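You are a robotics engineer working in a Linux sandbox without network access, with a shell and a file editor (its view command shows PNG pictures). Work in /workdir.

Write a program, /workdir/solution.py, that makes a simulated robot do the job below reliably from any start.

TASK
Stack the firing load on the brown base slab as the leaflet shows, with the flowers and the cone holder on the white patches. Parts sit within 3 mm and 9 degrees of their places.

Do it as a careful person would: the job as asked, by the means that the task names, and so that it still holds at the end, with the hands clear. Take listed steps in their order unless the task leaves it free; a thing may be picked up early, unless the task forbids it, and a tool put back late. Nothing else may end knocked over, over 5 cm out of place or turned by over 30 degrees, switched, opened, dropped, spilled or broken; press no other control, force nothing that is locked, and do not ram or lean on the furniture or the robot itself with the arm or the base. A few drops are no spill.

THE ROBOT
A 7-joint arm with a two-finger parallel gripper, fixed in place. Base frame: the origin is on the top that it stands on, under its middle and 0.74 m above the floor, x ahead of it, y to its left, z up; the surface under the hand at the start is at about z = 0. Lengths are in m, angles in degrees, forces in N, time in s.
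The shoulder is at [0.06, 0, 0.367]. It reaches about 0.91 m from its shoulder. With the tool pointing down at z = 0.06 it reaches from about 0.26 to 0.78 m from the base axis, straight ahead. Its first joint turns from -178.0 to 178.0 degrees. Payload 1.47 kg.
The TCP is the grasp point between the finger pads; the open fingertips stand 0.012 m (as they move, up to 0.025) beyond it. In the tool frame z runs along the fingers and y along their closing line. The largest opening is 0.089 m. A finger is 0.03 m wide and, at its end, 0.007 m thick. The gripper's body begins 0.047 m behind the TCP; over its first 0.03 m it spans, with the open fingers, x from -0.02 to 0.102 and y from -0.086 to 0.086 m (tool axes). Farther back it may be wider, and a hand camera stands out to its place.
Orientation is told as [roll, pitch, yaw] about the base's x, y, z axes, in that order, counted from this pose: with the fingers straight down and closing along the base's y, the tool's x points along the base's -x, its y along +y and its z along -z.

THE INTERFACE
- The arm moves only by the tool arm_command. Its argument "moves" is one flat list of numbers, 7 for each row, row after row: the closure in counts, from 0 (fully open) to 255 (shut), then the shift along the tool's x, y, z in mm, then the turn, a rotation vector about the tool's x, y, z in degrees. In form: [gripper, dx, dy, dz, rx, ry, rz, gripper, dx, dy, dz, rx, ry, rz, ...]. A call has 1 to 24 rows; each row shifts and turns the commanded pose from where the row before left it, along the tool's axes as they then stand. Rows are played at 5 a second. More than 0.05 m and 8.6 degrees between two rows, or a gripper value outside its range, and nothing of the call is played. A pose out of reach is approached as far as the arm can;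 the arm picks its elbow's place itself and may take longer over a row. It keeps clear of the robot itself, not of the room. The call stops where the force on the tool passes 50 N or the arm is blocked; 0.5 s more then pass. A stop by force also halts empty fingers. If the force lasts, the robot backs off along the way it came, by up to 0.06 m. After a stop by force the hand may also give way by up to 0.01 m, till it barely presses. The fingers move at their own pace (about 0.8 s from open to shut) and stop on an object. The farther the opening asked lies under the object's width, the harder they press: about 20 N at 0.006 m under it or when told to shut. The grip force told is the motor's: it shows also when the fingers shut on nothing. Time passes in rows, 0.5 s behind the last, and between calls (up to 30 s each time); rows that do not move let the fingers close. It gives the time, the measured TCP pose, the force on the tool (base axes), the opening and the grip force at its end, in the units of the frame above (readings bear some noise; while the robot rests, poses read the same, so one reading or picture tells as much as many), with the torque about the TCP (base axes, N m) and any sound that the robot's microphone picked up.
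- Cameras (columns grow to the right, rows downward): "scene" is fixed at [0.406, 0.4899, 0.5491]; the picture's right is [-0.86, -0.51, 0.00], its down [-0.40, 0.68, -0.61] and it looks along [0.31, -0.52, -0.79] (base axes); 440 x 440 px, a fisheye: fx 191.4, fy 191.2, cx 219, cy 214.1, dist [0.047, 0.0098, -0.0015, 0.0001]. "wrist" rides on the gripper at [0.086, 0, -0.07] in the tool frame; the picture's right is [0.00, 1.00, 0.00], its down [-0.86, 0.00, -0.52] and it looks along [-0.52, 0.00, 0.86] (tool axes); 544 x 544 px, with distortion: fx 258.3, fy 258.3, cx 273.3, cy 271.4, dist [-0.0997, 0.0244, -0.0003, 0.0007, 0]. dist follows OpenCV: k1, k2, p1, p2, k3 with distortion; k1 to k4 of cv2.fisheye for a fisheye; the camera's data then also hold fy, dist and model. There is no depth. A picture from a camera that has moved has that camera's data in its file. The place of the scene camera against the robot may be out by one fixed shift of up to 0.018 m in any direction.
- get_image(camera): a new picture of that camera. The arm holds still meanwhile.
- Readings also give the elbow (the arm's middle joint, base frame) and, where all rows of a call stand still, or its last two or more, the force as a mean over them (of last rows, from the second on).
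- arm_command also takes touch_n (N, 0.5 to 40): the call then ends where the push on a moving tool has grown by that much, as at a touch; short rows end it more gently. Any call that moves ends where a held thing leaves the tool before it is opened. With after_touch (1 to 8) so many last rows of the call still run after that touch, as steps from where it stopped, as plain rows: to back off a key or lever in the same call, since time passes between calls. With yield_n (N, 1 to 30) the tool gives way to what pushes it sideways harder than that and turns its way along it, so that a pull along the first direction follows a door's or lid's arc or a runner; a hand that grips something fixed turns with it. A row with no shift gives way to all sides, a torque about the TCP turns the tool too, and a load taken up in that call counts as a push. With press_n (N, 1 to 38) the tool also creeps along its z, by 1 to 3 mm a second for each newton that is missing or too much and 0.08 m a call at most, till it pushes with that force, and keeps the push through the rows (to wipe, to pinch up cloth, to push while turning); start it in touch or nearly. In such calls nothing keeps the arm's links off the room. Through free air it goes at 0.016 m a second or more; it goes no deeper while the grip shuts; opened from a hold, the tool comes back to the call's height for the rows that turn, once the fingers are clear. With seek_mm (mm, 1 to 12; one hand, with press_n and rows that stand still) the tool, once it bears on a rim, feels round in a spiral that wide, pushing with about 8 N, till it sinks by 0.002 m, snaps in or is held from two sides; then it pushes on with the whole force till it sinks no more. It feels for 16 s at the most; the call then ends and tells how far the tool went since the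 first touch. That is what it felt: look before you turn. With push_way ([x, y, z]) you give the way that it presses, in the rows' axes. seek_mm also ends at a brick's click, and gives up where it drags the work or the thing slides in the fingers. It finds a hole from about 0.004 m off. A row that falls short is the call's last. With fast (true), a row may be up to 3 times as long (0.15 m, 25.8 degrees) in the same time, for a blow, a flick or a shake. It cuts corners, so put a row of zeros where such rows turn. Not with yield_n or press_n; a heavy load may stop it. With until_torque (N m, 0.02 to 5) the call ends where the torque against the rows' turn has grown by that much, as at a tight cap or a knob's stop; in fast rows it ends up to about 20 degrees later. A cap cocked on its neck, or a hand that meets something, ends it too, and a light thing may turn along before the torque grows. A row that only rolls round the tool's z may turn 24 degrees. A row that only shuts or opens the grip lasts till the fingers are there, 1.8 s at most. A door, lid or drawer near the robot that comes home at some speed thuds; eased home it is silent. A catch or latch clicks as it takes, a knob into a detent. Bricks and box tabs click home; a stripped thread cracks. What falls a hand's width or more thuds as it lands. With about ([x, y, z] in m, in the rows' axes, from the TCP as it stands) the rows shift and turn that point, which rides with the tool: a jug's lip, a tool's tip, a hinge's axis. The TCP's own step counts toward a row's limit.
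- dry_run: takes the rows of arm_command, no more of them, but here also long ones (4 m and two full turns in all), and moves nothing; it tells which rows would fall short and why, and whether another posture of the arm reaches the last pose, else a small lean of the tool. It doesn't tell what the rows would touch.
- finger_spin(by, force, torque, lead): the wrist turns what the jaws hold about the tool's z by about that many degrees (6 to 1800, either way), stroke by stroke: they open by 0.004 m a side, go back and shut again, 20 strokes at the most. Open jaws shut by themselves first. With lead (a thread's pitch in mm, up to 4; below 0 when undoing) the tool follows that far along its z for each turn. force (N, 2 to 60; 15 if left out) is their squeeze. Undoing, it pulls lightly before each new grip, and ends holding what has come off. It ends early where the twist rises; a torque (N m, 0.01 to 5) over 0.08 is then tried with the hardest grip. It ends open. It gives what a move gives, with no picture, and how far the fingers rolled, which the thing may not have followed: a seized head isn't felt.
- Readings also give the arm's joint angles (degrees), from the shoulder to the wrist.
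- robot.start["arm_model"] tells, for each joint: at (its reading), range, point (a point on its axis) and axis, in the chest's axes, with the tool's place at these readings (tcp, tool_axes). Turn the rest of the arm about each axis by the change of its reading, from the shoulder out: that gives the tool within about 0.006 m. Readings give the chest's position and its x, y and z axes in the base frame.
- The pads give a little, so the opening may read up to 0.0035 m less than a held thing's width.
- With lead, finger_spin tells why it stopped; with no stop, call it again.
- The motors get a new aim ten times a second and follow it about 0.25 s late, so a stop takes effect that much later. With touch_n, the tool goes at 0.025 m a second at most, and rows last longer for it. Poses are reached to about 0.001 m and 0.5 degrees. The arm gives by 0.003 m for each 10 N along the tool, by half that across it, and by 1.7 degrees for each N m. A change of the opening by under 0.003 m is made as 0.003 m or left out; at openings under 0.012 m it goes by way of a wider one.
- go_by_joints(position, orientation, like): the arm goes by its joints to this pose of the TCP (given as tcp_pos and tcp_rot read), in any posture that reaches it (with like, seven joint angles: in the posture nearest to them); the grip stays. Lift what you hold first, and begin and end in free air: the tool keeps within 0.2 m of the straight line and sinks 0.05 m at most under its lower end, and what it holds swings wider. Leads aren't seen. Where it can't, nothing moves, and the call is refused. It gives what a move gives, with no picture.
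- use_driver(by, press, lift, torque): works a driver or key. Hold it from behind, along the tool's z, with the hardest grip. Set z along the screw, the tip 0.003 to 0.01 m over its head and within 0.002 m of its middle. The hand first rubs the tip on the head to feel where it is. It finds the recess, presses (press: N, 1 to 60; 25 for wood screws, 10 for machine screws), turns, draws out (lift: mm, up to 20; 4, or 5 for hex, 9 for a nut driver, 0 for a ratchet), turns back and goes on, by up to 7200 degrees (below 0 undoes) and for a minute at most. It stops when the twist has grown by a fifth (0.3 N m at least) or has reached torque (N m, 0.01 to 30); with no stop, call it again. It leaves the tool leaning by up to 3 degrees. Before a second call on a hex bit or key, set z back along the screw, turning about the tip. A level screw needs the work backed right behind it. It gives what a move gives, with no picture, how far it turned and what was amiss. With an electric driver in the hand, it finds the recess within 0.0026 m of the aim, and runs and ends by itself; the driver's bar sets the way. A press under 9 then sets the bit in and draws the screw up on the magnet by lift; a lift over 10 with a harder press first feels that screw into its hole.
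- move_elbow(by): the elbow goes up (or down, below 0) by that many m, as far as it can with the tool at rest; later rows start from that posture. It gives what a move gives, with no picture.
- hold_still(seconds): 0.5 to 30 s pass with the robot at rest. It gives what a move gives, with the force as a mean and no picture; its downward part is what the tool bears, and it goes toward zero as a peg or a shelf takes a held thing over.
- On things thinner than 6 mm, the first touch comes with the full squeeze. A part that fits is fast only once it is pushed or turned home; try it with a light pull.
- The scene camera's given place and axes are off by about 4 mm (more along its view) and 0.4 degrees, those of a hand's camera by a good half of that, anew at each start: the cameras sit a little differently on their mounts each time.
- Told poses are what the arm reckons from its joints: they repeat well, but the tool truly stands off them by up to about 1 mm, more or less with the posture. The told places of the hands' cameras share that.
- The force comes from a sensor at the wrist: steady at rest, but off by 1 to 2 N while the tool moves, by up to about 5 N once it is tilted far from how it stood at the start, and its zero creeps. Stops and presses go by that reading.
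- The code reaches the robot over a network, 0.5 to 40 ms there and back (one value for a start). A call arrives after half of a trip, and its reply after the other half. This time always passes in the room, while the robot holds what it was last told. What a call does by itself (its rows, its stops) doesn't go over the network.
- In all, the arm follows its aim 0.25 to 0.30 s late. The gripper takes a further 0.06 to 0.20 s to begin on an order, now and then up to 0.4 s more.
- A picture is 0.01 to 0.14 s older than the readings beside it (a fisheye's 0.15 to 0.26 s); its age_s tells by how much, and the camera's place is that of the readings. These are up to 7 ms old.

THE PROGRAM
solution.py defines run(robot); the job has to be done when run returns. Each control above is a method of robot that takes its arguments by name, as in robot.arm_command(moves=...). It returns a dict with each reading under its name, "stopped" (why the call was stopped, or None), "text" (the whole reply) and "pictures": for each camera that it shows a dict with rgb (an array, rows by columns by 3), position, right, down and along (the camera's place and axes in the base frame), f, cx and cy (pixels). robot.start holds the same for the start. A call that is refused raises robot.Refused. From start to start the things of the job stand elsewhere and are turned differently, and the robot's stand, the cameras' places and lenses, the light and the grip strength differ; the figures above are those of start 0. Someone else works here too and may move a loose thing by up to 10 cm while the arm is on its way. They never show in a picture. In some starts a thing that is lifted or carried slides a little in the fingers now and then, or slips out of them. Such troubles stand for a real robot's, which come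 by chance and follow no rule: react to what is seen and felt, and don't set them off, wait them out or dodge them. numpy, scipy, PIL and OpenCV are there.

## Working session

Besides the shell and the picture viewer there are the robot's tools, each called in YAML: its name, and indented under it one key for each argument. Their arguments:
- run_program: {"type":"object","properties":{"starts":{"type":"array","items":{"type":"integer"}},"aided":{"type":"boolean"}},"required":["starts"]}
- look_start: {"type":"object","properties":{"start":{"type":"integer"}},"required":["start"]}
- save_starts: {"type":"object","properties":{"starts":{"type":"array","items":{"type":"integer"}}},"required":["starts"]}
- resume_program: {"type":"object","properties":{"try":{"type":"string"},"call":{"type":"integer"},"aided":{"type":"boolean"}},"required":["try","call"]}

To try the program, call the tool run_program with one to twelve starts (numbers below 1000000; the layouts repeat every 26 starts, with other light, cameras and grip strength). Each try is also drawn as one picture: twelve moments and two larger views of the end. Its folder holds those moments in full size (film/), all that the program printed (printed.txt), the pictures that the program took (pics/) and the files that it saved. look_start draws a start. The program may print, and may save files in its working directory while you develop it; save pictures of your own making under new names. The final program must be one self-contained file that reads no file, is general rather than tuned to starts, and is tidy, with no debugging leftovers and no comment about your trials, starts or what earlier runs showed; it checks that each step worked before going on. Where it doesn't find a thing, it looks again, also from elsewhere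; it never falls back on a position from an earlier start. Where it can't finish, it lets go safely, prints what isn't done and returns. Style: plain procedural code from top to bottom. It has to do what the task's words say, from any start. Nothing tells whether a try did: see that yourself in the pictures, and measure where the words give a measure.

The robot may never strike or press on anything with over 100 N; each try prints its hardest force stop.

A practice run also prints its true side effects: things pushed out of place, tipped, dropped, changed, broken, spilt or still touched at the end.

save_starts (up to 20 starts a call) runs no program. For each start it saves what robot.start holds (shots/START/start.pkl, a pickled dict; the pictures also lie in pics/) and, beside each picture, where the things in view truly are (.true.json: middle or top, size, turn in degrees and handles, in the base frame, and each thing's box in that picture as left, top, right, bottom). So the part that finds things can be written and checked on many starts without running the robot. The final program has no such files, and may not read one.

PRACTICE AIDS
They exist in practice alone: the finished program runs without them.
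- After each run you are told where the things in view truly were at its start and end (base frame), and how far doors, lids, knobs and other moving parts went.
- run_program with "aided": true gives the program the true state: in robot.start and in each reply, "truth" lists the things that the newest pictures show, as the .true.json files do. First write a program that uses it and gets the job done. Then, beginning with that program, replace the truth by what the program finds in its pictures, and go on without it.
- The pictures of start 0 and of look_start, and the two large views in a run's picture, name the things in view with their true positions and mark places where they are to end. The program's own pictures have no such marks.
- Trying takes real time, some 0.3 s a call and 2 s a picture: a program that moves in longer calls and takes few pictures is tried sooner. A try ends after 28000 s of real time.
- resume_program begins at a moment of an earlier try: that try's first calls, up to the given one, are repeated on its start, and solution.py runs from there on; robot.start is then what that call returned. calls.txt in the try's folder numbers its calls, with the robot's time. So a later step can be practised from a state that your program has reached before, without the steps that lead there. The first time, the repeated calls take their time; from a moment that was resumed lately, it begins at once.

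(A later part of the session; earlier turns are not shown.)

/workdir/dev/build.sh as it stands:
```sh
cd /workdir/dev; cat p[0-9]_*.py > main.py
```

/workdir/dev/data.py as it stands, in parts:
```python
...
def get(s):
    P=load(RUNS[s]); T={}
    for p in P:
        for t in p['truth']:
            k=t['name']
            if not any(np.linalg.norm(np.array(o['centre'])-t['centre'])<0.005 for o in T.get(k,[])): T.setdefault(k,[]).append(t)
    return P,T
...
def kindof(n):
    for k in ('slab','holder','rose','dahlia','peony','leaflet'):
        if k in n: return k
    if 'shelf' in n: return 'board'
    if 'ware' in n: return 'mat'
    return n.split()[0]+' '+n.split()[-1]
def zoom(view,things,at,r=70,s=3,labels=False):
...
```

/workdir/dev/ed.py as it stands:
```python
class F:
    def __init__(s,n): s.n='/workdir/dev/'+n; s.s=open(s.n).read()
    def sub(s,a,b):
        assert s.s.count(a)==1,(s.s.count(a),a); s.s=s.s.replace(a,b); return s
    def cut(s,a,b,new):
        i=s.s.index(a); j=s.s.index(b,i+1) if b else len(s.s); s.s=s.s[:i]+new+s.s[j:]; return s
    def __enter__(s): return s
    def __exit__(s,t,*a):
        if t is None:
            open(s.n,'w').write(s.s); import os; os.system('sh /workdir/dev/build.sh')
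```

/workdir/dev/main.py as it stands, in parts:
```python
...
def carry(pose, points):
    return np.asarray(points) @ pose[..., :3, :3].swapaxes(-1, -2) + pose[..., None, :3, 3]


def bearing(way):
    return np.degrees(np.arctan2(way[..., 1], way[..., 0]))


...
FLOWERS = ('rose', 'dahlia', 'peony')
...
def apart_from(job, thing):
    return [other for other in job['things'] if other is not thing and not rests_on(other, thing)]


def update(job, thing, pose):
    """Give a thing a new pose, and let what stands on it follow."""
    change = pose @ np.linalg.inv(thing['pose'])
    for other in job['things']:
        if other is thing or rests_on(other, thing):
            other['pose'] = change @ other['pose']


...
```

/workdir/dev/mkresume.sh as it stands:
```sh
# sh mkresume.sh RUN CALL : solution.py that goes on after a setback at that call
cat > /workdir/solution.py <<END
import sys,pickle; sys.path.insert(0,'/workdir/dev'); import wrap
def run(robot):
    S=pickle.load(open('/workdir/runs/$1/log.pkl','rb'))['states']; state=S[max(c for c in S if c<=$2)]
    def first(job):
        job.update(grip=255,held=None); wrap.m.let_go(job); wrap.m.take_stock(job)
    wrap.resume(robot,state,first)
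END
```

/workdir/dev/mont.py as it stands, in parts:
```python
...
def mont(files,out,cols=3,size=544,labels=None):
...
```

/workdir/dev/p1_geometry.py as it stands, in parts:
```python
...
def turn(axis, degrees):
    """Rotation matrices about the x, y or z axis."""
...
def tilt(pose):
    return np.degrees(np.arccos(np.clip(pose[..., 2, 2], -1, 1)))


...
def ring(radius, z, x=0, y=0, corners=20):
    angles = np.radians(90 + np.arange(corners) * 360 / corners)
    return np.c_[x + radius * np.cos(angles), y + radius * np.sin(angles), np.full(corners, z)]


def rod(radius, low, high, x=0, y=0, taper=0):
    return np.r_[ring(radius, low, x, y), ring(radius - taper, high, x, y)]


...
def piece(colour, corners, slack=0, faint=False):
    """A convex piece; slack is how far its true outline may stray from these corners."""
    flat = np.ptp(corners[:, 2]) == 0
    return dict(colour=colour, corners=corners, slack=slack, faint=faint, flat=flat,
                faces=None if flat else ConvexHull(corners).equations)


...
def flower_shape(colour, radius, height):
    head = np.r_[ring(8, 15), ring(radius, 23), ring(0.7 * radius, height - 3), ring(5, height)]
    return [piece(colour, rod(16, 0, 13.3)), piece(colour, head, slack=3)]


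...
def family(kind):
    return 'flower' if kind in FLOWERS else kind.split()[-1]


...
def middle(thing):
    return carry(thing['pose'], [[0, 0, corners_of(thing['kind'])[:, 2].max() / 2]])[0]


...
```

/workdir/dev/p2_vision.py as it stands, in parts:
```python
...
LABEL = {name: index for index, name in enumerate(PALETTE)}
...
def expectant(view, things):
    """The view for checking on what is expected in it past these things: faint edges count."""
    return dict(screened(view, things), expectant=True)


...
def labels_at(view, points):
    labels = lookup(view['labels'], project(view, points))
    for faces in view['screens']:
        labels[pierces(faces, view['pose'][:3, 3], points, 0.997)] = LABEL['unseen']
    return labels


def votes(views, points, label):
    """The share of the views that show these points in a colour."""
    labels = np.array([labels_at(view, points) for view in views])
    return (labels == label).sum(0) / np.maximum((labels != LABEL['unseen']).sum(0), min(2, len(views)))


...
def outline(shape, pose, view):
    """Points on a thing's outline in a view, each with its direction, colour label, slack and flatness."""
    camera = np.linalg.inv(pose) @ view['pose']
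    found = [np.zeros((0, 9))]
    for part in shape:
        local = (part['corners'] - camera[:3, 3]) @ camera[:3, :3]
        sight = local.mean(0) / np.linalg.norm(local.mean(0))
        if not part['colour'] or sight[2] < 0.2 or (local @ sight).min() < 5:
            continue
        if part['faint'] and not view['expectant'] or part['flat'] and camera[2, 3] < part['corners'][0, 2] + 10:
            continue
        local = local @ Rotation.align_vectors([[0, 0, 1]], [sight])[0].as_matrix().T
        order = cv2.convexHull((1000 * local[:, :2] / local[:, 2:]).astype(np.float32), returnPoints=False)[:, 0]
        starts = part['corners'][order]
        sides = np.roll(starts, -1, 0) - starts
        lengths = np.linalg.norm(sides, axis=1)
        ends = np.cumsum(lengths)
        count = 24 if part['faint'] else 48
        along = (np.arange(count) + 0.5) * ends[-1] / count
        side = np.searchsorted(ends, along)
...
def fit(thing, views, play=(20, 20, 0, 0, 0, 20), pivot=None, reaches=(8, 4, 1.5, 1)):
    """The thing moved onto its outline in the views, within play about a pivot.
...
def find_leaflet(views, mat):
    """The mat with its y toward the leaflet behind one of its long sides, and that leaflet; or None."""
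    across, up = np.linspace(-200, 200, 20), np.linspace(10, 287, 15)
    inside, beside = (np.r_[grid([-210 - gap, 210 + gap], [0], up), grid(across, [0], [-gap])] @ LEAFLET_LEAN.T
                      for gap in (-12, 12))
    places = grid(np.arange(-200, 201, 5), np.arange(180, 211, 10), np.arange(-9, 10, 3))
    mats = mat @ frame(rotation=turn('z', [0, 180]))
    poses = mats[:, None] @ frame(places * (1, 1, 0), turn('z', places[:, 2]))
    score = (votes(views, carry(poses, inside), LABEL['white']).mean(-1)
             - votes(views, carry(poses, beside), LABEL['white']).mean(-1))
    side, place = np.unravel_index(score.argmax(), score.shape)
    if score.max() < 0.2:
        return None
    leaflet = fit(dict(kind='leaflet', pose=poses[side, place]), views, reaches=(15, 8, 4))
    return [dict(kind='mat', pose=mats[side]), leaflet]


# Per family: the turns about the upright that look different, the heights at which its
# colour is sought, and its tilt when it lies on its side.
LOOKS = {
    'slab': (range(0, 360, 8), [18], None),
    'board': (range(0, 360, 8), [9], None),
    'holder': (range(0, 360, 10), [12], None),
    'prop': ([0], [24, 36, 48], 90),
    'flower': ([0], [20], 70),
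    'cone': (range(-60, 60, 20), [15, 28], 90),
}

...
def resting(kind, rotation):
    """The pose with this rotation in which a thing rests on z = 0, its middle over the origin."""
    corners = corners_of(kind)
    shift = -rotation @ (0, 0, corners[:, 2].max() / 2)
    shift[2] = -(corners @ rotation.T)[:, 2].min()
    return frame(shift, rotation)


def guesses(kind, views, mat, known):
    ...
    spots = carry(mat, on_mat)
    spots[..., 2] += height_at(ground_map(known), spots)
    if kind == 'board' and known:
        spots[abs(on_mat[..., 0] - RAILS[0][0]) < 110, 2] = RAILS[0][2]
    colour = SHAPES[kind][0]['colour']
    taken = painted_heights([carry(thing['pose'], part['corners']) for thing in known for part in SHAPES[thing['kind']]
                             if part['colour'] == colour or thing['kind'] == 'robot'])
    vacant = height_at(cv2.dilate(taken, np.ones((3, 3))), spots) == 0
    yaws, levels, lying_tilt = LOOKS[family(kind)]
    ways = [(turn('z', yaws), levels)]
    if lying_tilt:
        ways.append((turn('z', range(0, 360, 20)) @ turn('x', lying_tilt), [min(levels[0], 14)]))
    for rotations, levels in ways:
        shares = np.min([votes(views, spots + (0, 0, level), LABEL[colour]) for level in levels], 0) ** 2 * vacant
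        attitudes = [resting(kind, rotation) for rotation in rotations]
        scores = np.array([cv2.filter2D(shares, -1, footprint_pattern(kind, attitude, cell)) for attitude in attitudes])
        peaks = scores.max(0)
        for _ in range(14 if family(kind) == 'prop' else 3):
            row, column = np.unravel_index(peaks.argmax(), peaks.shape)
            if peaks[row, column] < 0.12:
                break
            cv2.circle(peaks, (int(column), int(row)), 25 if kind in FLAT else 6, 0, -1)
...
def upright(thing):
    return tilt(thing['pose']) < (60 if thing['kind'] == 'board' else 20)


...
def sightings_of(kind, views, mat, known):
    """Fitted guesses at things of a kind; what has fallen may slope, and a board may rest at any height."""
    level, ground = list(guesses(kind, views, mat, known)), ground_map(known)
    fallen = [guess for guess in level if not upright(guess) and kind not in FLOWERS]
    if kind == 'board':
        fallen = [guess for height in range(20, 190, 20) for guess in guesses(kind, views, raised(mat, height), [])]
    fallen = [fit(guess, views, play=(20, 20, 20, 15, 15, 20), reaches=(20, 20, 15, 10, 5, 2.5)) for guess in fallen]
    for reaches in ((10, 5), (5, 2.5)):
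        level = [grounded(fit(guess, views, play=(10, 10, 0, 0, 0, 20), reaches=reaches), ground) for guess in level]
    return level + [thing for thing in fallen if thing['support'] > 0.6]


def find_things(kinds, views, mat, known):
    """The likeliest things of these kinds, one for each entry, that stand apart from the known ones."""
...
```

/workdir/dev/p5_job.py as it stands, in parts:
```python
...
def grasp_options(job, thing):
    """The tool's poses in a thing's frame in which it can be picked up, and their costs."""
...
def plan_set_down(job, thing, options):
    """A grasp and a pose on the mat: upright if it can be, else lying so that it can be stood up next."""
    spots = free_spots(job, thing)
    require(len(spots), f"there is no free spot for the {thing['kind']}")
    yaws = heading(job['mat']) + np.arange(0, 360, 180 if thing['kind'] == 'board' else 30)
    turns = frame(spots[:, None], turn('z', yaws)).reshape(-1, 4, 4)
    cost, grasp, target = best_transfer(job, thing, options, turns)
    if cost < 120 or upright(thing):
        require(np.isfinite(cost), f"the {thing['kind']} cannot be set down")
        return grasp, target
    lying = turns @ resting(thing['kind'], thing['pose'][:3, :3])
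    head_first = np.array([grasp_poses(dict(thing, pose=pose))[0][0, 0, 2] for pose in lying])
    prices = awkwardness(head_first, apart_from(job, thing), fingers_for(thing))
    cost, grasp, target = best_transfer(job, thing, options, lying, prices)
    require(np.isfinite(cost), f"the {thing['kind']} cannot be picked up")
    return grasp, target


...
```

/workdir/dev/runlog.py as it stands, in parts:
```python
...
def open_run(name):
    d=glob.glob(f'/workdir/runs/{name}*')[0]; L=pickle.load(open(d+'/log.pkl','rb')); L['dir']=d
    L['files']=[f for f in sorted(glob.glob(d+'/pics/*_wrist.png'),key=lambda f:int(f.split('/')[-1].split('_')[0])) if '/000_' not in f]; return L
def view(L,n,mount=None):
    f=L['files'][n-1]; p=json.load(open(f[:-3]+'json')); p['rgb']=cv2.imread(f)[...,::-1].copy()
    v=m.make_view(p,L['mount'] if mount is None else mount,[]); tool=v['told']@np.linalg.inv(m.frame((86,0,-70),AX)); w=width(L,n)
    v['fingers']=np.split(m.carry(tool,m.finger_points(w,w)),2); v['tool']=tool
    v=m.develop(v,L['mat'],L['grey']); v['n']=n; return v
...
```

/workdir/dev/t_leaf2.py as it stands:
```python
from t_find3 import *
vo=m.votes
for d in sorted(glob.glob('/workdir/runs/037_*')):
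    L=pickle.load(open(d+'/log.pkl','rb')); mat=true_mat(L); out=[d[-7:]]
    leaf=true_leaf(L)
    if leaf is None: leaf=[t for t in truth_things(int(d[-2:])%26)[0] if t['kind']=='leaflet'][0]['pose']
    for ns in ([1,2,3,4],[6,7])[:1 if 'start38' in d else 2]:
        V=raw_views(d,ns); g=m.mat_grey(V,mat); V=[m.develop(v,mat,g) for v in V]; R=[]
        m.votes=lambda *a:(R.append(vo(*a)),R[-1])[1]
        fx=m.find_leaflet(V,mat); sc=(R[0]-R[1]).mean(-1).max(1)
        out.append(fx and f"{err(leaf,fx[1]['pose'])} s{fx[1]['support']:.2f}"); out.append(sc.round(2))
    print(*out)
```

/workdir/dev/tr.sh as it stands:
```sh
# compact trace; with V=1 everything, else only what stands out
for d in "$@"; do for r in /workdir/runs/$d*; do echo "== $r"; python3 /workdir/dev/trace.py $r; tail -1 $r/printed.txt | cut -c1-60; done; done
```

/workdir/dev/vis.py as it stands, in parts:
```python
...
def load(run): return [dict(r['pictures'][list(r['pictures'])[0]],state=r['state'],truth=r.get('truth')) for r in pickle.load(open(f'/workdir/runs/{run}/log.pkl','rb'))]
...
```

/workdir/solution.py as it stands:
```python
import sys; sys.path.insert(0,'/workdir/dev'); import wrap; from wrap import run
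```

View /tmp/o.png

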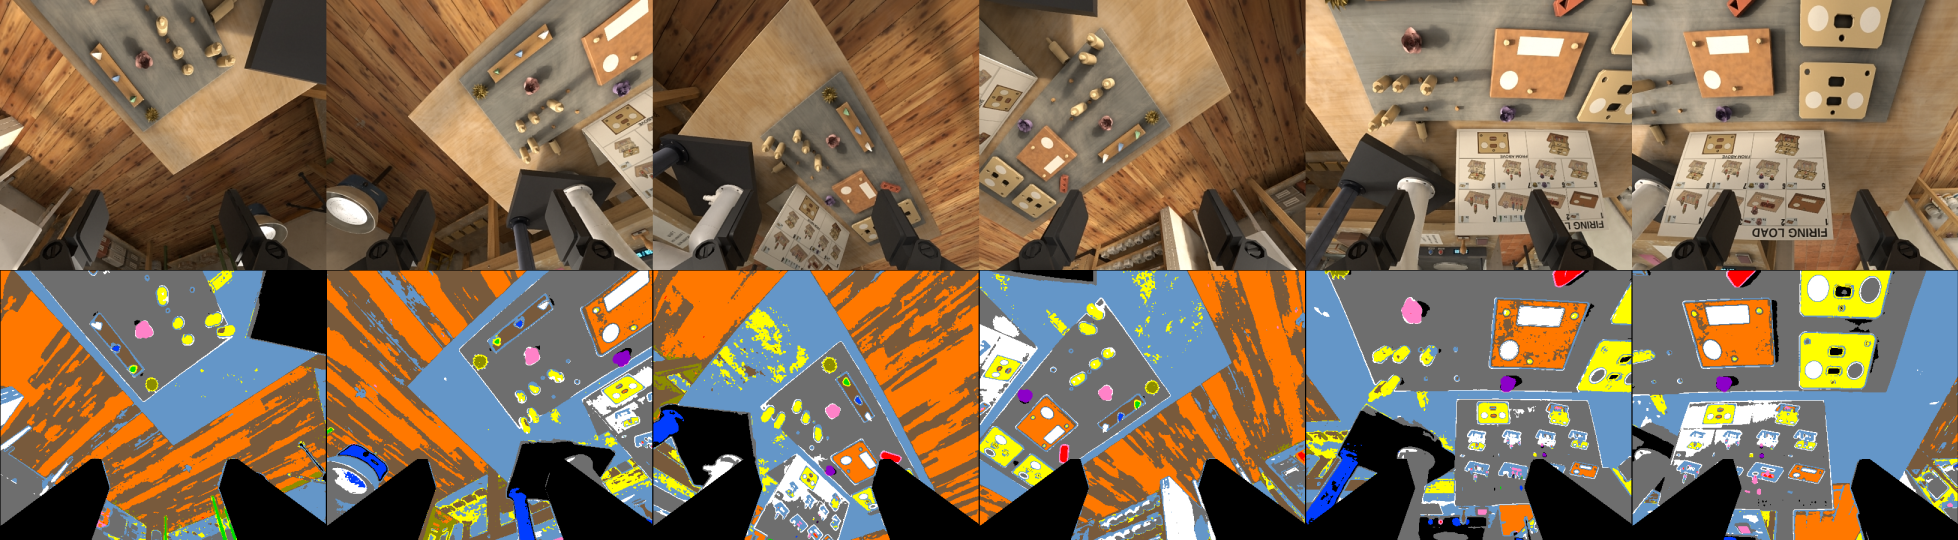

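```bash
cd /workdir/dev; cat > /tmp/e.py <<'E'
from ed import F
with F('p2_vision.py') as f:
    f.sub('''def votes(views, points, label):
    """The share of the views that show these points in a colour."""
    labels = np.array([labels_at(view, points) for view in views])
    return (labels == label).sum(0) / np.maximum((labels != LABEL['unseen']).sum(0), min(2, len(views)))
''','''def votes(views, points, *colours):
    """The share of the views that show these points in one of the colours."""
    labels = np.array([labels_at(view, points) for view in views])
    ayes = sum((labels == LABEL[colour]).sum(0) for colour in colours)
    return ayes / np.maximum((labels != LABEL['unseen']).sum(0), min(2, len(views)))
''')
    f.sub('''    score = (votes(views, carry(poses, inside), LABEL['white']).mean(-1)
             - votes(views, carry(poses, beside), LABEL['white']).mean(-1))
''','''    score = (votes(views, carry(poses, inside), 'white', 'grey')
             - votes(views, carry(poses, beside), 'white', 'grey')).mean(-1)
''')
    f.sub("""    leaflet = fit(dict(kind='leaflet', pose=poses[side, place]), views, reaches=(15, 8, 4))
    return [dict(kind='mat', pose=mats[side]), leaflet]
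""","""    leaflet = dict(kind='leaflet', pose=poses[side, place])
    return [dict(kind='mat', pose=mats[side]), fit(leaflet, [expectant(view, []) for view in views], reaches=(8, 4))]
""")
    f.sub("spots + (0, 0, level), LABEL[colour])","spots + (0, 0, level), colour)")
E
PYTHONPATH=. python /tmp/e.py; grep -n "votes(" p*.py; sed -i 's/037_\*/0[34][71]_*/; s/if .start38. in d/if "037_start38" in d/; s/for ns in (\[1,2,3,4\],\[6,7\])/for ns in ([1,2,3,4],[6,7] if "037" in d else [5,6])/; s/int(d\[-2:\])/int(d.split("start")[1])/' t_leaf2.py; python t_leaf2.py; V=1 sh tr.sh 041_start5232 | sed -n 5,9p | cut -c1-330; grep -n -B3 -A3 "" ../runs/041_start5232/calls.txt | sed -n 140,152p | cut -c1-260
```

```text
p2_vision.py:116:def votes(views, points, *colours):
p2_vision.py:297:    score = (votes(views, carry(poses, inside), 'white', 'grey')
p2_vision.py:298:             - votes(views, carry(poses, beside), 'white', 'grey')).mean(-1)
p2_vision.py:356:        shares = np.min([votes(views, spots + (0, 0, level), colour) for level in levels], 0) ** 2 * vacant
62 p19 rose [473 178 30] y-142 p-0; rose s0.87/27 [-0.1 -0.7]; w44.9; hand s0.79 [-0.3 -0.6 0.]; slab s0.67 [0.4 0.1]; gap 1.1 [-0.1 0.]; slab s0.73 [-0.4 0.1]; rose s0.92/28 [-1.3 0.4]; off [-1. -0.9]
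82 p22 CHECK slab s0.83 [-0.2 -0.4]; rose s0.90 [0.1 -1.5]
89 p24 rose [643 -74 48] y62 p-0; rose s0.91/28 [0.1 1.7]; w44.4; hand s0.85 [0.2 0.2 0.]; slab s0.69 [0.7 0.5]; gap 0.3 [0.5 0.3]; slab s0.68 [-0.3 -0.2]; rose s0.88/28 [-0.3 0.1]; off [-0.3 -0.2]
107 p27 CHECK slab s0.87 [-0.3 -0.3]; rose s0.85 [0.4 -1.2]
114 p29 holder [716 1 19] y-46 p-0; holder s0.92 [0.6 -1.1]; w26.0; hand s0.56 [0. 0. 0.]; slab s0.75 [0.5 -0.3]; gap -0.2 [0.6 -0.4]; slab s0.87 [0.1 0.2]; holder s0.94 [-0.5 0.3]; off [-0.5 -0.3]
140:140 223.4 s hold_still
141:141 223.4 s get_image
142:142 224.3 s arm_command
143:143 227.2 s arm_command
144:144 228.4 s arm_command
145:145 229.5 s arm_command
146:146 230.7 s arm_command
147:147 232.8 s go_by_joints
148:148 233.7 s arm_command
149:149 234.7 s hold_still
150:150 234.8 s get_image
151:151 235.6 s arm_command
152:152 237.0 s arm_commandTraceback (most recent call last):
  File "/workdir/dev/t_leaf2.py", line 4, in <module>
    L=pickle.load(open(d+'/log.pkl','rb')); mat=true_mat(L); out=[d[-7:]]
                  ~~~~^^^^^^^^^^^^^^^^^^^
FileNotFoundError: [Errno 2] No such file or directory: '/workdir/runs/031_start23/log.pkl'
```

```bash
cd /workdir/dev; cat > /tmp/t.py <<'E'
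import sys; sys.path.insert(0,'/workdir/dev')
from runlog import *
L=open_run('041_start5271')
last=None
for n in range(60,104):
    c=[(t['centre'],t.get('tilt'),t.get('yaw')) for t in L['truth'][n] or [] if 'peony' in t['name']]
    if c and c!=last: print(n,c); last=c
c=np.array([491,-40,29.])
ims=[zoom(view(L,n),[],c,50,3,lb) for lb in (False,True) for n in (78,79,80,81,90,91,92)]
mont(ims,'/tmp/o.png',7,0,None)
E
python /tmp/t.py; V=1 sh tr.sh 041_start5271 | tail -14 | cut -c1-250
```

```text
60 [([0.512, 0.086, 0.03], 0, -144.0)]
66 [([0.603, 0.1, 0.03], 130, -96.0)]
78 [([0.48, -0.037, 0.064], 158, 12.0)]
79 [([0.491, -0.04, 0.029], 171, 8.0)]
335 p65 STOP go_by_joints the held thing left the tool
335 p65 ## Setback: the peony slipped out of the fingers
355 p71 survey peony 0.43 19
355 p71 CHECK board s0.99 [-0. -0.]; dahlia s0.80/34 [0.2 0.]
370 p76 study peony s0.54 tilt 72
370 p76 peony [603 98 33] y51 p18 lying; peony s0.71/18 [-0.2 0.2]; w41.2; SET DOWN [477.1 -37.4 12.] tilt 0; hand s0.56 [0. 0. 0.]; gap 3.8 [1.4 -0.4]; REQ ('hold_still', '', [0.4759, -0.0319, 0.1511], [0.0, -0.1, 0.2], 0.0619)
404 p81 ## Setback: the peony is not where it was seen
423 p87 survey peony 0.54 19
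423 p87 CHECK board s0.98 [0.1 0.2]; dahlia s0.78/34 [-0.1 0.1]; REQ ('hold_still', '', [0.4876, -0.0348, 0.1509], [0.0, 0.2, 0.2], 0.0619)
443 p92 ## Setback: the peony is not where it was seen
462 p98 survey peony 0.48 19
462 p98 CHECK board s0.99 [0.1 -0.]; dahlia s0.77/34 [-0.1 0.]; REQ ('hold_still', '', [0.4903, -0.0368, 0.1508], [0.0, 0.1, 0.5], 0.0619)
482 p103 ## Setback: the peony is not where it was seen
calls 482 pics 103 1244s {'arm_command': 393, 'go_by_joints'
```

View /tmp/o.png

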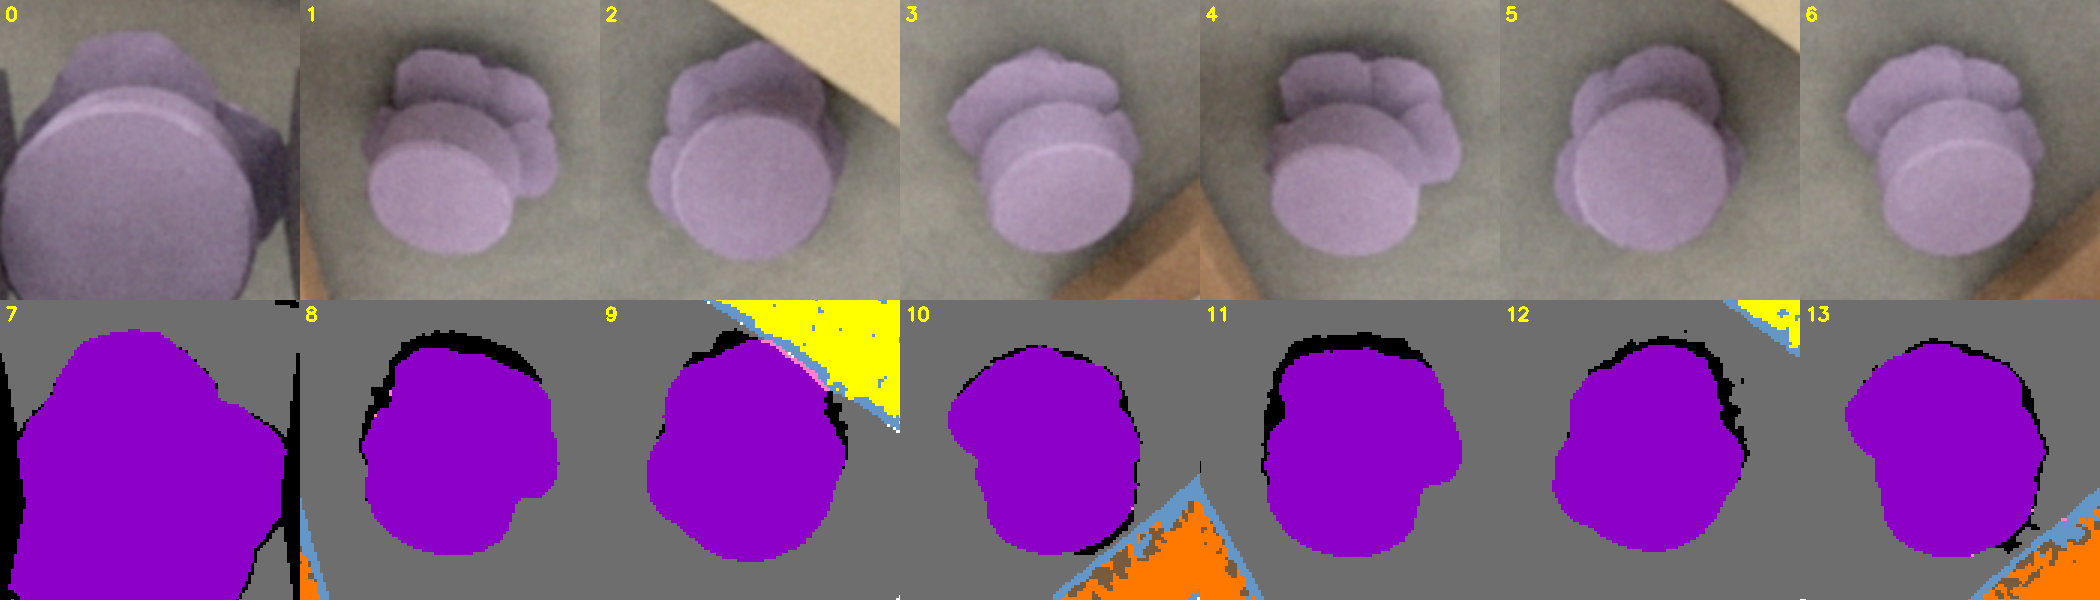

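```bash
cd /workdir/dev; sed -i 's/0\[34\]\[71\]_\*/0[34][71]_start*/; s/^for d in sorted(glob.glob(\(.*\))):/for d in sorted(glob.glob("\/workdir\/runs\/037_*")+glob.glob("\/workdir\/runs\/041_*")):/' t_leaf2.py; python t_leaf2.py; cat > t_slips.py <<'E'
from runlog import *
import re,os
seen=set(); N=set()
for d in sorted(glob.glob('/workdir/runs/0*')):
    if not os.path.exists(d+'/trace.txt') or not os.path.exists(d+'/log.pkl'): continue
    s=d.split('start')[1]; T=open(d+'/trace.txt').read()
    if T.count('PICK')>12: N.add(s)
    for k in re.finditer(r'\[\d+ p(\d+) \d+s\] ## Setback: the (.*) slipped',T):
        L=pickle.load(open(d+'/log.pkl','rb')); n=int(k[1]); c=[]
        for i in range(n+1,n+7): c+=[(t.get('tilt'),round(t['centre'][2]*1000)) for t in L['truth'].get(i) or [] if kindof(t['name'])==k[2]]
        print(os.path.basename(d),k[2],sorted(set(c),key=str))
print(len(N))
E
python t_slips.py
```

```text
start31 (5,-2,0) s0.51 [0.81 0.06] (2,-0,0) s0.59 [0.47 0.02]
start37 (15,-5,-1) s0.39 [0.59 0.07] (0,-1,0) s0.94 [0.57 0.02]
start38 (-30,13,-1) s0.49 [0.49 0.04]
start40 (2,0,-0) s0.55 [0.6  0.14] (-1,2,0) s0.82 [0.55 0.  ]
start41 (3,2,0) s0.54 [0.76 0.08] (3,1,-0) s0.77 [0.56 0.01]
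start42 (9,-0,-0) s0.41 [0.54 0.04] (-5,1,-0) s0.88 [0.48 0.  ]
start43 (1,-2,-1) s0.43 [0.9  0.08] (-0,-2,-0) s0.86 [0.57 0.02]
start44 (1,1,0) s0.62 [0.97 0.09] (-1,1,0) s0.89 [0.57 0.01]
start45 (-4,-0,1) s0.44 [0.56 0.04] (-3,7,-0) s0.57 [0.59 0.01]
start46 (5,-1,-1) s0.43 [0.42 0.03] (-2,1,-0) s0.82 [0.58 0.02]
start38 (20,2,1) s0.38 [0.49 0.03] (2,5,-1) s0.63 [0.94 0.  ]
start42 (9,-0,-0) s0.43 [0.54 0.04] (2,-1,-0) s0.71 [0.92 0.  ]
art5204 (19,-4,-0) s0.45 [0.6  0.06] (8,1,-0) s0.54 [0.89 0.  ]
art5231 (5,-4,-0) s0.47 [0.71 0.05] (1,4,0) s0.66 [0.83 0.  ]
art5232 (10,-4,0) s0.29 [0.9  0.08] (2,6,-0) s0.68 [0.91 0.  ]
art5238 (-31,12,0) s0.41 [0.79 0.05] (-38,13,-1) s0.70 [0.95 0.  ]
art5246 (6,3,1) s0.47 [0.68 0.05] (-3,-4,-1) s0.64 [0.96 0.  ]
art5261 (1,-2,-0) s0.51 [0.65 0.1 ] (-1,-1,-0) s0.74 [0.95 0.  ]
art5271 (-3,-3,1) s0.48 [0.56 0.09] (2,-0,-0) s0.78 [0.96 0.  ]
art5273 (15,-4,0) s0.30 [0.42 0.05] (-1,2,-1) s0.59 [0.86 0.  ]
014_start0 holder [(0, 20)]
016_start2 holder [(0, 38)]
017_start2 rose [(0, 30)]
020_start23 short prop [(90, 122), (90, 25)]
023_start5 peony [(0, 127)]
032_start29 rose [(83, 19)]
032_start29 board [(0, 29), (0, 38)]
032_start30 board [(0, 105), (9, 23)]
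032_start33 tall prop [(0, 56), (0, 74)]
037_start42 tall prop [(0, 56), (0, 74)]
041_start42 holder [(0, 20)]
041_start5271 peony [(130, 30)]
52
```

```bash
cd /workdir/dev; cat > /tmp/e.py <<'E'
from ed import F
with F('p1_geometry.py') as f:
    f.sub("""    return [piece(colour, rod(16, 0, 13.3)), piece(colour, head, slack=3)]
""","""    return [piece(colour, rod(16, 0, 13.3)), piece(colour, head, slack=3), piece(colour, ring(15.5, 0))]
""")
with F('p2_vision.py') as f:
    f.sub("""        if part['faint'] and not view['expectant'] or part['flat'] and camera[2, 3] < part['corners'][0, 2] + 10:
            continue
""","""        before_face = camera[2, 3] - part['corners'][0, 2] if part['corners'][0, 2] else -camera[2, 3]
        if part['faint'] and not view['expectant'] or part['flat'] and before_face < 10:
            continue
""")
    f.sub("""# colour is sought, and its tilt when it lies on its side.""","""# colour is sought, and the tilts at which it rests when it has fallen.""")
    f.sub("""    'slab': (range(0, 360, 8), [18], None),
    'board': (range(0, 360, 8), [9], None),
    'holder': (range(0, 360, 10), [12], None),
    'prop': ([0], [24, 36, 48], 90),
    'flower': ([0], [20], 70),
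    'cone': (range(-60, 60, 20), [15, 28], 90),
""","""    'slab': (range(0, 360, 8), [18], []),
    'board': (range(0, 360, 8), [9], []),
    'holder': (range(0, 360, 10), [12], []),
    'prop': ([0], [24, 36, 48], [90]),
    'flower': ([0], [20], [75, 130, 170]),
    'cone': (range(-60, 60, 20), [15, 28], [90]),
""")
    f.sub("""    yaws, levels, lying_tilt = LOOKS[family(kind)]
    ways = [(turn('z', yaws), levels)]
    if lying_tilt:
        ways.append((turn('z', range(0, 360, 20)) @ turn('x', lying_tilt), [min(levels[0], 14)]))
""","""    yaws, levels, tilts = LOOKS[family(kind)]
    ways = [(turn('z', yaws), levels)] + [(turn('z', range(0, 360, 20)) @ turn('x', lean), [14]) for lean in tilts]
""")
E
PYTHONPATH=. python /tmp/e.py; cat > t_flow.py <<'E'
from runlog import *
import time,re
def cases():
    yield '041_start5271','peony',range(66,72)
    yield '041_start5271','peony',range(74,77)
    yield '041_start5271','peony',range(79,82)
    yield '041_start5271','peony',range(82,88)
    yield '041_start5271','peony',range(90,93)
    for r in sys.argv[1:]:
      for d in sorted(glob.glob(f'/workdir/runs/{r}*')):
        for k in re.finditer(r'\[\d+ p(\d+) \d+s\] study (rose|dahlia|peony)',open(d+'/trace.txt').read()):
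            if '5271' not in d: yield d.split('/')[-1],k[2],range(int(k[1])-2,int(k[1])+1)
def one(a):
    r,kind,ns=a; L=open_run(r); V=[view(L,n) for n in ns]; known=[t for t in L['things'] if t['kind'] in('robot','mat','leaflet','slab')]
    T=[t for n in ns for t in L['truth'][n] or [] if kind in t['name']]
    if not T: return f'{r} {kind} no truth'
    c=np.array(T[0]['centre'])*1000; t0=time.time(); S=m.sightings_of(kind,V,L['mat'],known); S=[t for t in S if np.linalg.norm((m.middle(t)-c)[:2])<30]; out=[]
    for lo,hi in ((-1,20),(20,100),(100,150),(150,181)):
        X=[t for t in S if lo<m.tilt(t['pose'])<=hi]
        if X: t=max(X,key=m.likelihood); out.append(f"t{m.tilt(t['pose']):.0f} s{t['support']:.2f}/{t['in_sight']:.0f} e{np.linalg.norm(m.middle(t)-c):.0f}")
    best=max(S,key=m.likelihood,default=None)
    return f"{'  ' if best and abs(m.tilt(best['pose'])-T[0].get('tilt',0))<20 else 'XX'} {r[4:]} {kind} n{len(ns)} true {T[0].get('tilt')} | {' | '.join(out)} {time.time()-t0:.0f}s"
if __name__=='__main__':
    from multiprocessing import Pool
    for r in Pool(2).imap(one,list(cases())): print(r,flush=True)
E
python t_flow.py 032_start29 041_start52
```

```text
   start5271 peony n6 true 130 | t0 s0.43/74 e1 | t75 s0.46/174 e3 | t130 s0.67/406 e3 | t170 s0.33/331 e1 7s
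   start5271 peony n3 true 130 | t0 s0.27/27 e1 | t75 s0.40/104 e4 | t130 s0.69/228 e3 | t170 s0.36/216 e4 5s
   start5271 peony n3 true 171 | t0 s0.37/30 e1 | t75 s0.38/139 e4 | t130 s0.38/174 e7 | t170 s0.64/206 e2 5s
   start5271 peony n6 true 171 | t0 s0.33/93 e3 | t75 s0.36/319 e4 | t130 s0.30/406 e4 | t170 s0.60/367 e2 7s
   start5271 peony n3 true 171 | t0 s0.24/30 e1 | t75 s0.34/141 e4 | t130 s0.38/237 e10 | t170 s0.67/206 e3 5s
   start29 rose n3 true 0 | t0 s0.87/63 e2 | t75 s0.43/152 e2 | t130 s0.41/243 e5 | t170 s0.33/222 e1 6s
   start29 rose n3 true 83 | t0 s0.40/62 e3 | t75 s0.53/152 e1 | t130 s0.37/196 e3 | t170 s0.30/222 e1 5s
   start29 rose n3 true 0 | t0 s0.91/64 e1 | t75 s0.42/148 e2 | t130 s0.41/242 e3 | t170 s0.31/226 e3 5s
   start5204 rose n3 true 0 | t0 s0.76/59 e1 | t75 s0.47/152 e2 | t130 s0.37/244 e6 | t170 s0.33/222 e2 5s
   start5204 dahlia n3 true 0 | t0 s0.94/52 e1 | t75 s0.36/147 e5 | t130 s0.33/194 e11 | t170 s0.30/211 e2 5s
   start5204 peony n3 true 0 | t0 s0.84/32 e0 | t75 s0.34/172 e4 | t130 s0.38/227 e4 | t170 s0.36/221 e4 5s
   start5232 rose n3 true 0 | t0 s0.71/56 e2 | t75 s0.41/149 e3 | t130 s0.45/242 e5 | t170 s0.34/223 e5 5s
   start5232 dahlia n3 true 0 | t0 s0.88/54 e2 | t75 s0.41/200 e18 | t130 s0.37/222 e16 | t170 s0.34/209 e16 6s
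   start5232 peony n3 true 0 | t0 s0.88/31 e1 | t75 s0.43/115 e6 | t130 s0.38/191 e3 | t170 s0.36/220 e1 5s
   start5238 rose n3 true 0 | t0 s0.85/62 e2 | t75 s0.43/152 e3 | t130 s0.42/243 e6 | t170 s0.33/224 e3 5s
   start5238 dahlia n3 true 0 | t0 s0.98/53 e2 | t75 s0.40/146 e15 | t130 s0.39/227 e18 | t170 s0.29/214 e1 6s
   start5238 peony n3 true 0 | t0 s0.88/52 e1 | t75 s0.33/135 e5 | t130 s0.39/226 e4 | t170 s0.44/225 e7 6s
   start5246 rose n3 true 0 | t0 s0.85/49 e1 | t75 s0.43/147 e19 | t130 s0.41/234 e4 | t170 s0.36/222 e3 5s
   start5246 rose n3 true 0 | t0 s0.81/63 e1 | t75 s0.43/156 e11 | t130 s0.42/191 e3 | t170 s0.34/224 e2 5s
   start5246 dahlia n3 true 0 | t0 s0.90/48 e1 | t75 s0.43/142 e18 | t130 s0.41/233 e13 | t170 s0.31/213 e16 7s
   start5246 peony n3 true 0 | t0 s0.61/19 e1 | t75 s0.36/146 e13 | t130 s0.39/219 e4 | t170 s0.34/209 e3 5s
   start5261 rose n3 true 0 | t0 s0.77/61 e2 | t75 s0.44/152 e2 | t130 s0.41/191 e9 | t170 s0.43/219 e12 6s
   start5261 dahlia n3 true 0 | t0 s0.90/51 e1 | t75 s0.34/201 e16 | t130 s0.35/236 e8 | t170 s0.28/214 e2 5s
   start5261 peony n3 true 0 | t0 s0.74/38 e1 | t75 s0.33/143 e2 | t130 s0.43/234 e5 | t170 s0.48/215 e13 9s
   start5273 rose n3 true 0 | t0 s0.89/53 e1 | t75 s0.41/146 e2 | t130 s0.43/235 e3 | t170 s0.37/221 e2 6s
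   start5273 dahlia n3 true 0 | t0 s0.92/52 e1 | t75 s0.39/154 e16 | t130 s0.40/235 e7 | t170 s0.28/214 e4 5s
   start5273 peony n3 true 0 | t0 s0.76/35 e1 | t75 s0.38/144 e2 | t130 s0.40/186 e6 | t170 s0.34/212 e4 5s
```

```bash
cd /workdir/dev; cp p2_vision.py /tmp/p2_keep.py; cat > /tmp/e.py <<'E'
from ed import F
with F('p2_vision.py') as f:
    f.sub("if not upright(guess) and kind not in FLOWERS]","if not upright(guess)]")
E
PYTHONPATH=. python /tmp/e.py; python t_flow.py 032_start29 041_start524 041_start526 041_start523
```

```text
   start5271 peony n6 true 130 | t0 s0.43/74 e1 | t75 s0.46/174 e3 | t128 s0.88/400 e1 | t170 s0.33/331 e1 21s
   start5271 peony n3 true 130 | t0 s0.27/27 e1 | t75 s0.40/104 e4 | t129 s0.88/229 e1 | t170 s0.36/216 e4 13s
   start5271 peony n3 true 171 | t0 s0.37/30 e1 | t75 s0.38/139 e4 | t130 s0.38/174 e7 | t172 s0.95/205 e1 15s
   start5271 peony n6 true 171 | t0 s0.33/93 e3 | t75 s0.36/319 e4 | t130 s0.30/406 e4 | t172 s0.76/366 e1 20s
   start5271 peony n3 true 171 | t0 s0.24/30 e1 | t75 s0.34/141 e4 | t130 s0.38/237 e10 | t172 s0.94/209 e1 14s
   start29 rose n3 true 0 | t0 s0.87/63 e2 | t75 s0.43/152 e2 | t130 s0.41/243 e5 | t164 s0.65/223 e4 18s
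   start29 rose n3 true 83 | t0 s0.40/62 e3 | t85 s0.82/160 e2 | t130 s0.37/196 e3 | t170 s0.30/222 e1 13s
   start29 rose n3 true 0 | t0 s0.91/64 e1 | t75 s0.42/148 e2 | t130 s0.41/242 e3 | t164 s0.66/224 e5 14s
   start5246 rose n3 true 0 | t0 s0.85/49 e1 | t75 s0.43/147 e19 | t130 s0.41/234 e4 | t163 s0.66/224 e5 16s
   start5246 rose n3 true 0 | t0 s0.81/63 e1 | t75 s0.43/156 e11 | t130 s0.42/191 e3 | t154 s0.64/229 e6 12s
   start5246 dahlia n3 true 0 | t0 s0.90/48 e1 | t75 s0.43/142 e18 | t130 s0.41/233 e13 | t170 s0.31/213 e16 18s
   start5246 peony n3 true 0 | t0 s0.61/19 e1 | t75 s0.36/146 e13 | t130 s0.39/219 e4 | t156 s0.62/186 e6 13s
   start5261 rose n3 true 0 | t0 s0.77/61 e2 | t75 s0.44/152 e2 | t130 s0.41/191 e9 | t164 s0.64/222 e4 15s
   start5261 dahlia n3 true 0 | t0 s0.90/51 e1 | t75 s0.34/201 e16 | t130 s0.35/236 e8 | t170 s0.28/214 e2 13s
   start5261 peony n3 true 0 | t0 s0.74/38 e1 | t75 s0.33/143 e2 | t130 s0.43/234 e5 | t165 s0.63/219 e4 24s
   start5232 rose n3 true 0 | t0 s0.71/56 e2 | t75 s0.41/149 e3 | t130 s0.45/242 e5 | t170 s0.34/223 e5 15s
   start5232 dahlia n3 true 0 | t0 s0.88/54 e2 | t75 s0.41/200 e18 | t130 s0.37/222 e16 | t170 s0.34/209 e16 17s
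   start5232 peony n3 true 0 | t0 s0.88/31 e1 | t75 s0.43/115 e6 | t130 s0.38/191 e3 | t170 s0.36/220 e1 13s
   start5238 rose n3 true 0 | t0 s0.85/62 e2 | t75 s0.43/152 e3 | t148 s0.62/227 e7 | t154 s0.62/222 e4 14s
   start5238 dahlia n3 true 0 | t0 s0.98/53 e2 | t75 s0.40/146 e15 | t130 s0.39/227 e18 | t170 s0.29/214 e1 17s
   start5238 peony n3 true 0 | t0 s0.88/52 e1 | t75 s0.33/135 e5 | t149 s0.63/227 e5 | t151 s0.60/228 e5 16s
```

```bash
cd /workdir/dev; cat > /tmp/e.py <<'E'
from ed import F
with F('p2_vision.py') as f:
    f.sub("""    return level + [thing for thing in fallen if thing['support'] > 0.6]
""","""    return level + [thing for thing in fallen if thing['support'] > (0.7 if kind in FLOWERS else 0.6)]
""")
with F('p5_job.py') as f:
    f.sub("""    lying = turns @ resting(thing['kind'], thing['pose'][:3, :3])
""","""    way = turn('z', bearing(thing['pose'][:3, 2]))
    head_up = way @ turn('y', min(90 - tilt(thing['pose']), 0)) @ way.T
    lying = turns @ resting(thing['kind'], head_up @ thing['pose'][:3, :3])
""")
E
PYTHONPATH=. python /tmp/e.py; V=1 sh tr.sh 041_start5232 | sed -n 10,11p | cut -c1-330; cat > /tmp/t.py <<'E'
import sys; sys.path.insert(0,'/workdir/dev')
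from runlog import *
L=open_run('041_start5232')
for n in range(32,37): print(n,[(t['centre'],t.get('tilt')) for t in L['truth'][n] or [] if 'tall' in t['name']])
print([(c,st,e.round(1),p.round()) for c,st,e,p in L['err'] if 146<c<156])
L=open_run('041_start5271'); S=L['states']; st=S[max(S)]; job=dict(st)
for ns in (range(74,77),range(90,93)):
    thing=[t for t in job['things'] if t['kind']=='peony'][0]; V=[view(L,n) for n in ns]
    thing.update(m.find_things(['peony'],V,job['mat'],m.apart_from(job,thing))[0]); job['failed']=[]
    O=m.grasp_options(job,thing); g,T=m.plan_set_down(job,thing,O); pit=lambda T:round(-np.degrees(np.arcsin(T[2,0])))
    print(m.tilt(thing['pose']),len(O[0]),sorted({pit(thing['pose']@x) for x in O[0]}),'->',m.tilt(T),pit(thing['pose']@g),pit(T@g),(thing['pose']@g)[:3,3],(T@g)[:3,3])
E
python /tmp/t.py
```

```text
135 p32 tall [490 295 56] y-111 p-0; tall s0.80 [0.2 -0.5]; w10.8; SET DOWN [419.4 181.8 12.] tilt 0; hand s0.43 [0. 0. 0.]; gap 29.1 [0.3 0.4]
154 p34 green [479 256 41] y-224 p-0; green s0.94 [0. 0.]; w14.0; hand s0.88 [0. -0. 0.]; holder s0.92 [-0.2 -0.3]; gap 0.0 [-0.5 0.1]; holder s0.86 [-1.1 0.9]; green s0.83 [-0. -0.2]; off [-1.2 -0.3]
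32 [([0.438, -0.075, 0.056], 0), ([0.491, 0.294, 0.056], 0), ([0.372, 0.266, 0.056], 0)]
33 [([0.438, -0.075, 0.056], 0), ([0.491, 0.294, 0.056], 0), ([0.372, 0.266, 0.056], 0)]
34 [([0.438, -0.075, 0.056], 0), ([0.421, 0.182, 0.062], 0), ([0.372, 0.266, 0.056], 0)]
35 [([0.438, -0.075, 0.056], 0), ([0.419, 0.181, 0.056], 0), ([0.372, 0.266, 0.056], 0)]
36 [([0.438, -0.075, 0.056], 0), ([0.419, 0.181, 0.056], 0), ([0.372, 0.266, 0.056], 0)]
[(147, False, array([-0.1,  0.5,  0.5]), array([420., 182., 200.])), (148, False, array([0.7, 0.5, 0.3]), array([420., 182., 115.])), (149, False, array([ 0.4,  0.6, -0.2]), array([420., 183., 115.])), (151, False, array([ 0.3, -0.2, -0.5]), array([420., 182., 115.])), (152, True, array([ 0.3,  0.4, 57.1]), array([420., 182., 109.])), (153, False, array([ 0. ,  0.1, -0.1]), array([420., 182., 109.])), (154, False, array([ 0.3, -0.7,  0.4]), array([420., 181., 160.])), (155, False, array([ 0. , -0.1,  0. ]), array([420., 182., 159.]))]
129.3530673592778 14 [-30, -24, -18, -12, -6, 0, 6, 12, 18, 24, 30] -> 89.99999999999997 18 -21 [602.09  97.33  46.11] [494.53 106.29  42.3 ]
172.2081190119953 7 [-54, -48, -42, -36, -30, -24, -18] -> 89.99999999999996 -42 40 [484.83 -39.04  47.12] [418.7  195.82  40.38]
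```

```bash
cd /workdir/dev; sh mkresume.sh 041_start5271 404; sed -n '333,337p;402,405p' ../runs/041_start5271/calls.txt
```

```text
333 501.2 s arm_command
334 502.5 s arm_command
335 503.1 s go_by_joints
336 504.3 s arm_command
337 505.6 s arm_command
402 629.4 s arm_command
403 630.5 s hold_still
404 630.5 s get_image
405 634.1 s arm_command
```

resume_program:
  try: "041_start5271"
  call: 404
  aided: true

```text
start 5271: the program ran to its end; ended at 1046 s after 252 calls; force stops 0; side effects: none; picture: runs/042_start5271/film.png
truly, at the start (base frame, m): kiln base slab middle [0.625, -0.08, 0.026], turned 156.0 degrees; tall kiln prop middle [0.44, 0.072, 0.056], turned 24.0 degrees; tall kiln prop middle [0.338, 0.06, 0.056], turned -158.0 degrees; tall kiln prop middle [0.399, 0.151, 0.056], turned -127.0 degrees; kiln shelf board middle [0.867, -0.173, 0.029], turned 134.0 degrees; short kiln prop middle [0.669, 0.111, 0.047], turned 62.0 degrees; short kiln prop middle [0.384, 0.081, 0.047], turned -175.0 degrees; short kiln prop middle [0.32, 0.192, 0.047], turned -123.0 degrees; kiln shelf board middle [0.749, -0.289, 0.029], turned 134.0 degrees; unfired rose middle [0.436, 0.321, 0.03], turned -159.0 degrees; unfired dahlia middle [0.447, 0.181, 0.028], turned -56.0 degrees; unfired peony middle [0.512, 0.086, 0.03], turned -144.0 degrees; cone holder middle [0.711, 0.024, 0.02], turned 134.0 degrees; white firing cone middle [0.587, 0.154, 0.041], turned 134.0 degrees; blue firing cone middle [0.538, 0.204, 0.041], turned 134.0 degrees; firing load leaflet middle [0.43, -0.273, 0.133], turned 139.0 degrees
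truly, at the end (base frame, m): kiln base slab middle [0.625, -0.08, 0.026], turned 156.0 degrees; tall kiln prop middle [0.711, -0.067, 0.074], turned 32.0 degrees; tall kiln prop middle [0.579, -0.008, 0.074], turned 164.0 degrees; kiln shelf board middle [0.626, -0.081, 0.105], turned 156.0 degrees; short kiln prop middle [0.606, -0.126, 0.144], turned 83.0 degrees; short kiln prop middle [0.711, -0.067, 0.144], turned -99.0 degrees; short kiln prop middle [0.58, -0.008, 0.144], turned -36.0 degrees; kiln shelf board middle [0.626, -0.08, 0.166], turned 156.0 degrees; unfired rose middle [0.563, -0.083, 0.048], turned -146.0 degrees; unfired peony middle [0.569, -0.074, 0.127], turned 91.0 degrees; cone holder middle [0.643, -0.042, 0.038], turned 156.0 degrees; blue firing cone middle [0.616, -0.03, 0.063], turned 156.0 degrees; kiln ware board middle [0.633, -0.053, 0.012], turned 134.0 degrees; firing load leaflet middle [0.43, -0.273, 0.133], turned 139.0 degrees
calls 252 pics 46 625s {'arm_command': 297, 'go_by_joints': 138, 'hold_still': 44, 'get_image': 34}
```

```bash
cd /workdir/dev; V=1 sh tr.sh 042_start5271 | head -16 | cut -c1-260; python score.py 042
```

```text
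== /workdir/runs/042_start5271
20 p6 survey peony L 0.86 19
20 p6 CHECK board s0.99 [0.1 0.1]; dahlia s0.80/34 [0.3 0.1]
40 p11 study peony s0.89 tilt 172
40 p11 peony [490 -40 31] y-175 p-42 lying; peony s0.91 [-0.1 0.1]; w42.0; SET DOWN [416. 193.9 32.3] tilt 90
52 p12 REFUSED go_by_joints it found no way there; nothing moved [45.3 -1.2 -0. 143.1 -55.4 50.5 -52.9]
53 p12 REFUSED go_by_joints it found no way there; nothing moved [12.8 -2.4 -1.1 155.5 -46.4 11. -19.5] hand s0.54 [-0.1 -0.5 0.]; gap 1.3 [0.6 -0.4]
74 p16 study peony s0.84 tilt 68
74 p16 peony [426 186 34] y-221 p12 lying; peony s0.95/21 [-0.1 0.1]; w41.2; SET DOWN [477.1 -37.4 12.] tilt 0
85 p17 REFUSED go_by_joints it found no way there; nothing moved [6.9 12.4 0.4 171.2 20.4 -59.3 1.4] hand s0.50 [0. 0. 0.]; gap 1.6 [0.7 0.2]
109 p21 study peony s0.98 tilt 0
109 p21 peony [478 -39 30] y-52 p-0; peony s0.95/21 [0.3 0.3]; w43.7; hand s0.92 [1.2 1.8 0.]; board s0.99 [0.1 0.5]; gap 0.1 [0.5 0.]; board s0.99 [-0.2 -0.]; peony s0.93/28 [-0. -0.5]; off [-0.4 0.4]
129 p24 CHECK board s0.96 [0.1 -0.5]; dahlia s0.80/34 [-0.5 -0.1]; peony s0.89 [-0.6 -0.6]
136 p26 peony [569 -76 127] y-84 p-0; peony s0.92/26 [0.5 -0.1]; w44.3; hand s0.93 [0.7 -0.4 -0.]; board s0.98 [-0.2 -0.2]; gap 0.0 [0.1 -0.6]; board s0.96 [0.2 -0.]; peony s0.93/28 [-0.1 -0.4]; off [-0.7 0.5]
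155 p29 CHECK board s0.98 [-0.2 0.3]; dahlia s0.81/34 [-0. 0.1]; peony s0.85 [-0.5 0.5]
162 p31 short [670 110 47] y-225 p-0; short s0.90 [0.2 -0.1]; w24.4; hand s0.69 [0. 0. 0.]; board s0.88 [-0.4 -0.1]; gap 0.1 [0.4 0.3]; board s0.97 [-0.1 -0.2]; short s0.75 [0.2 0.3]; off [-0. -0.2]
042_start5271 ro 0.4 ho 0.9 gr 0.6 wh 1.0 bl 0.4 ta 0.5 ta 1.2 ta 0.6 bo 1.4 da 2.1 pe 0.8 sh 1.5 sh 1.2 sh 1.6 bo 1.0
```

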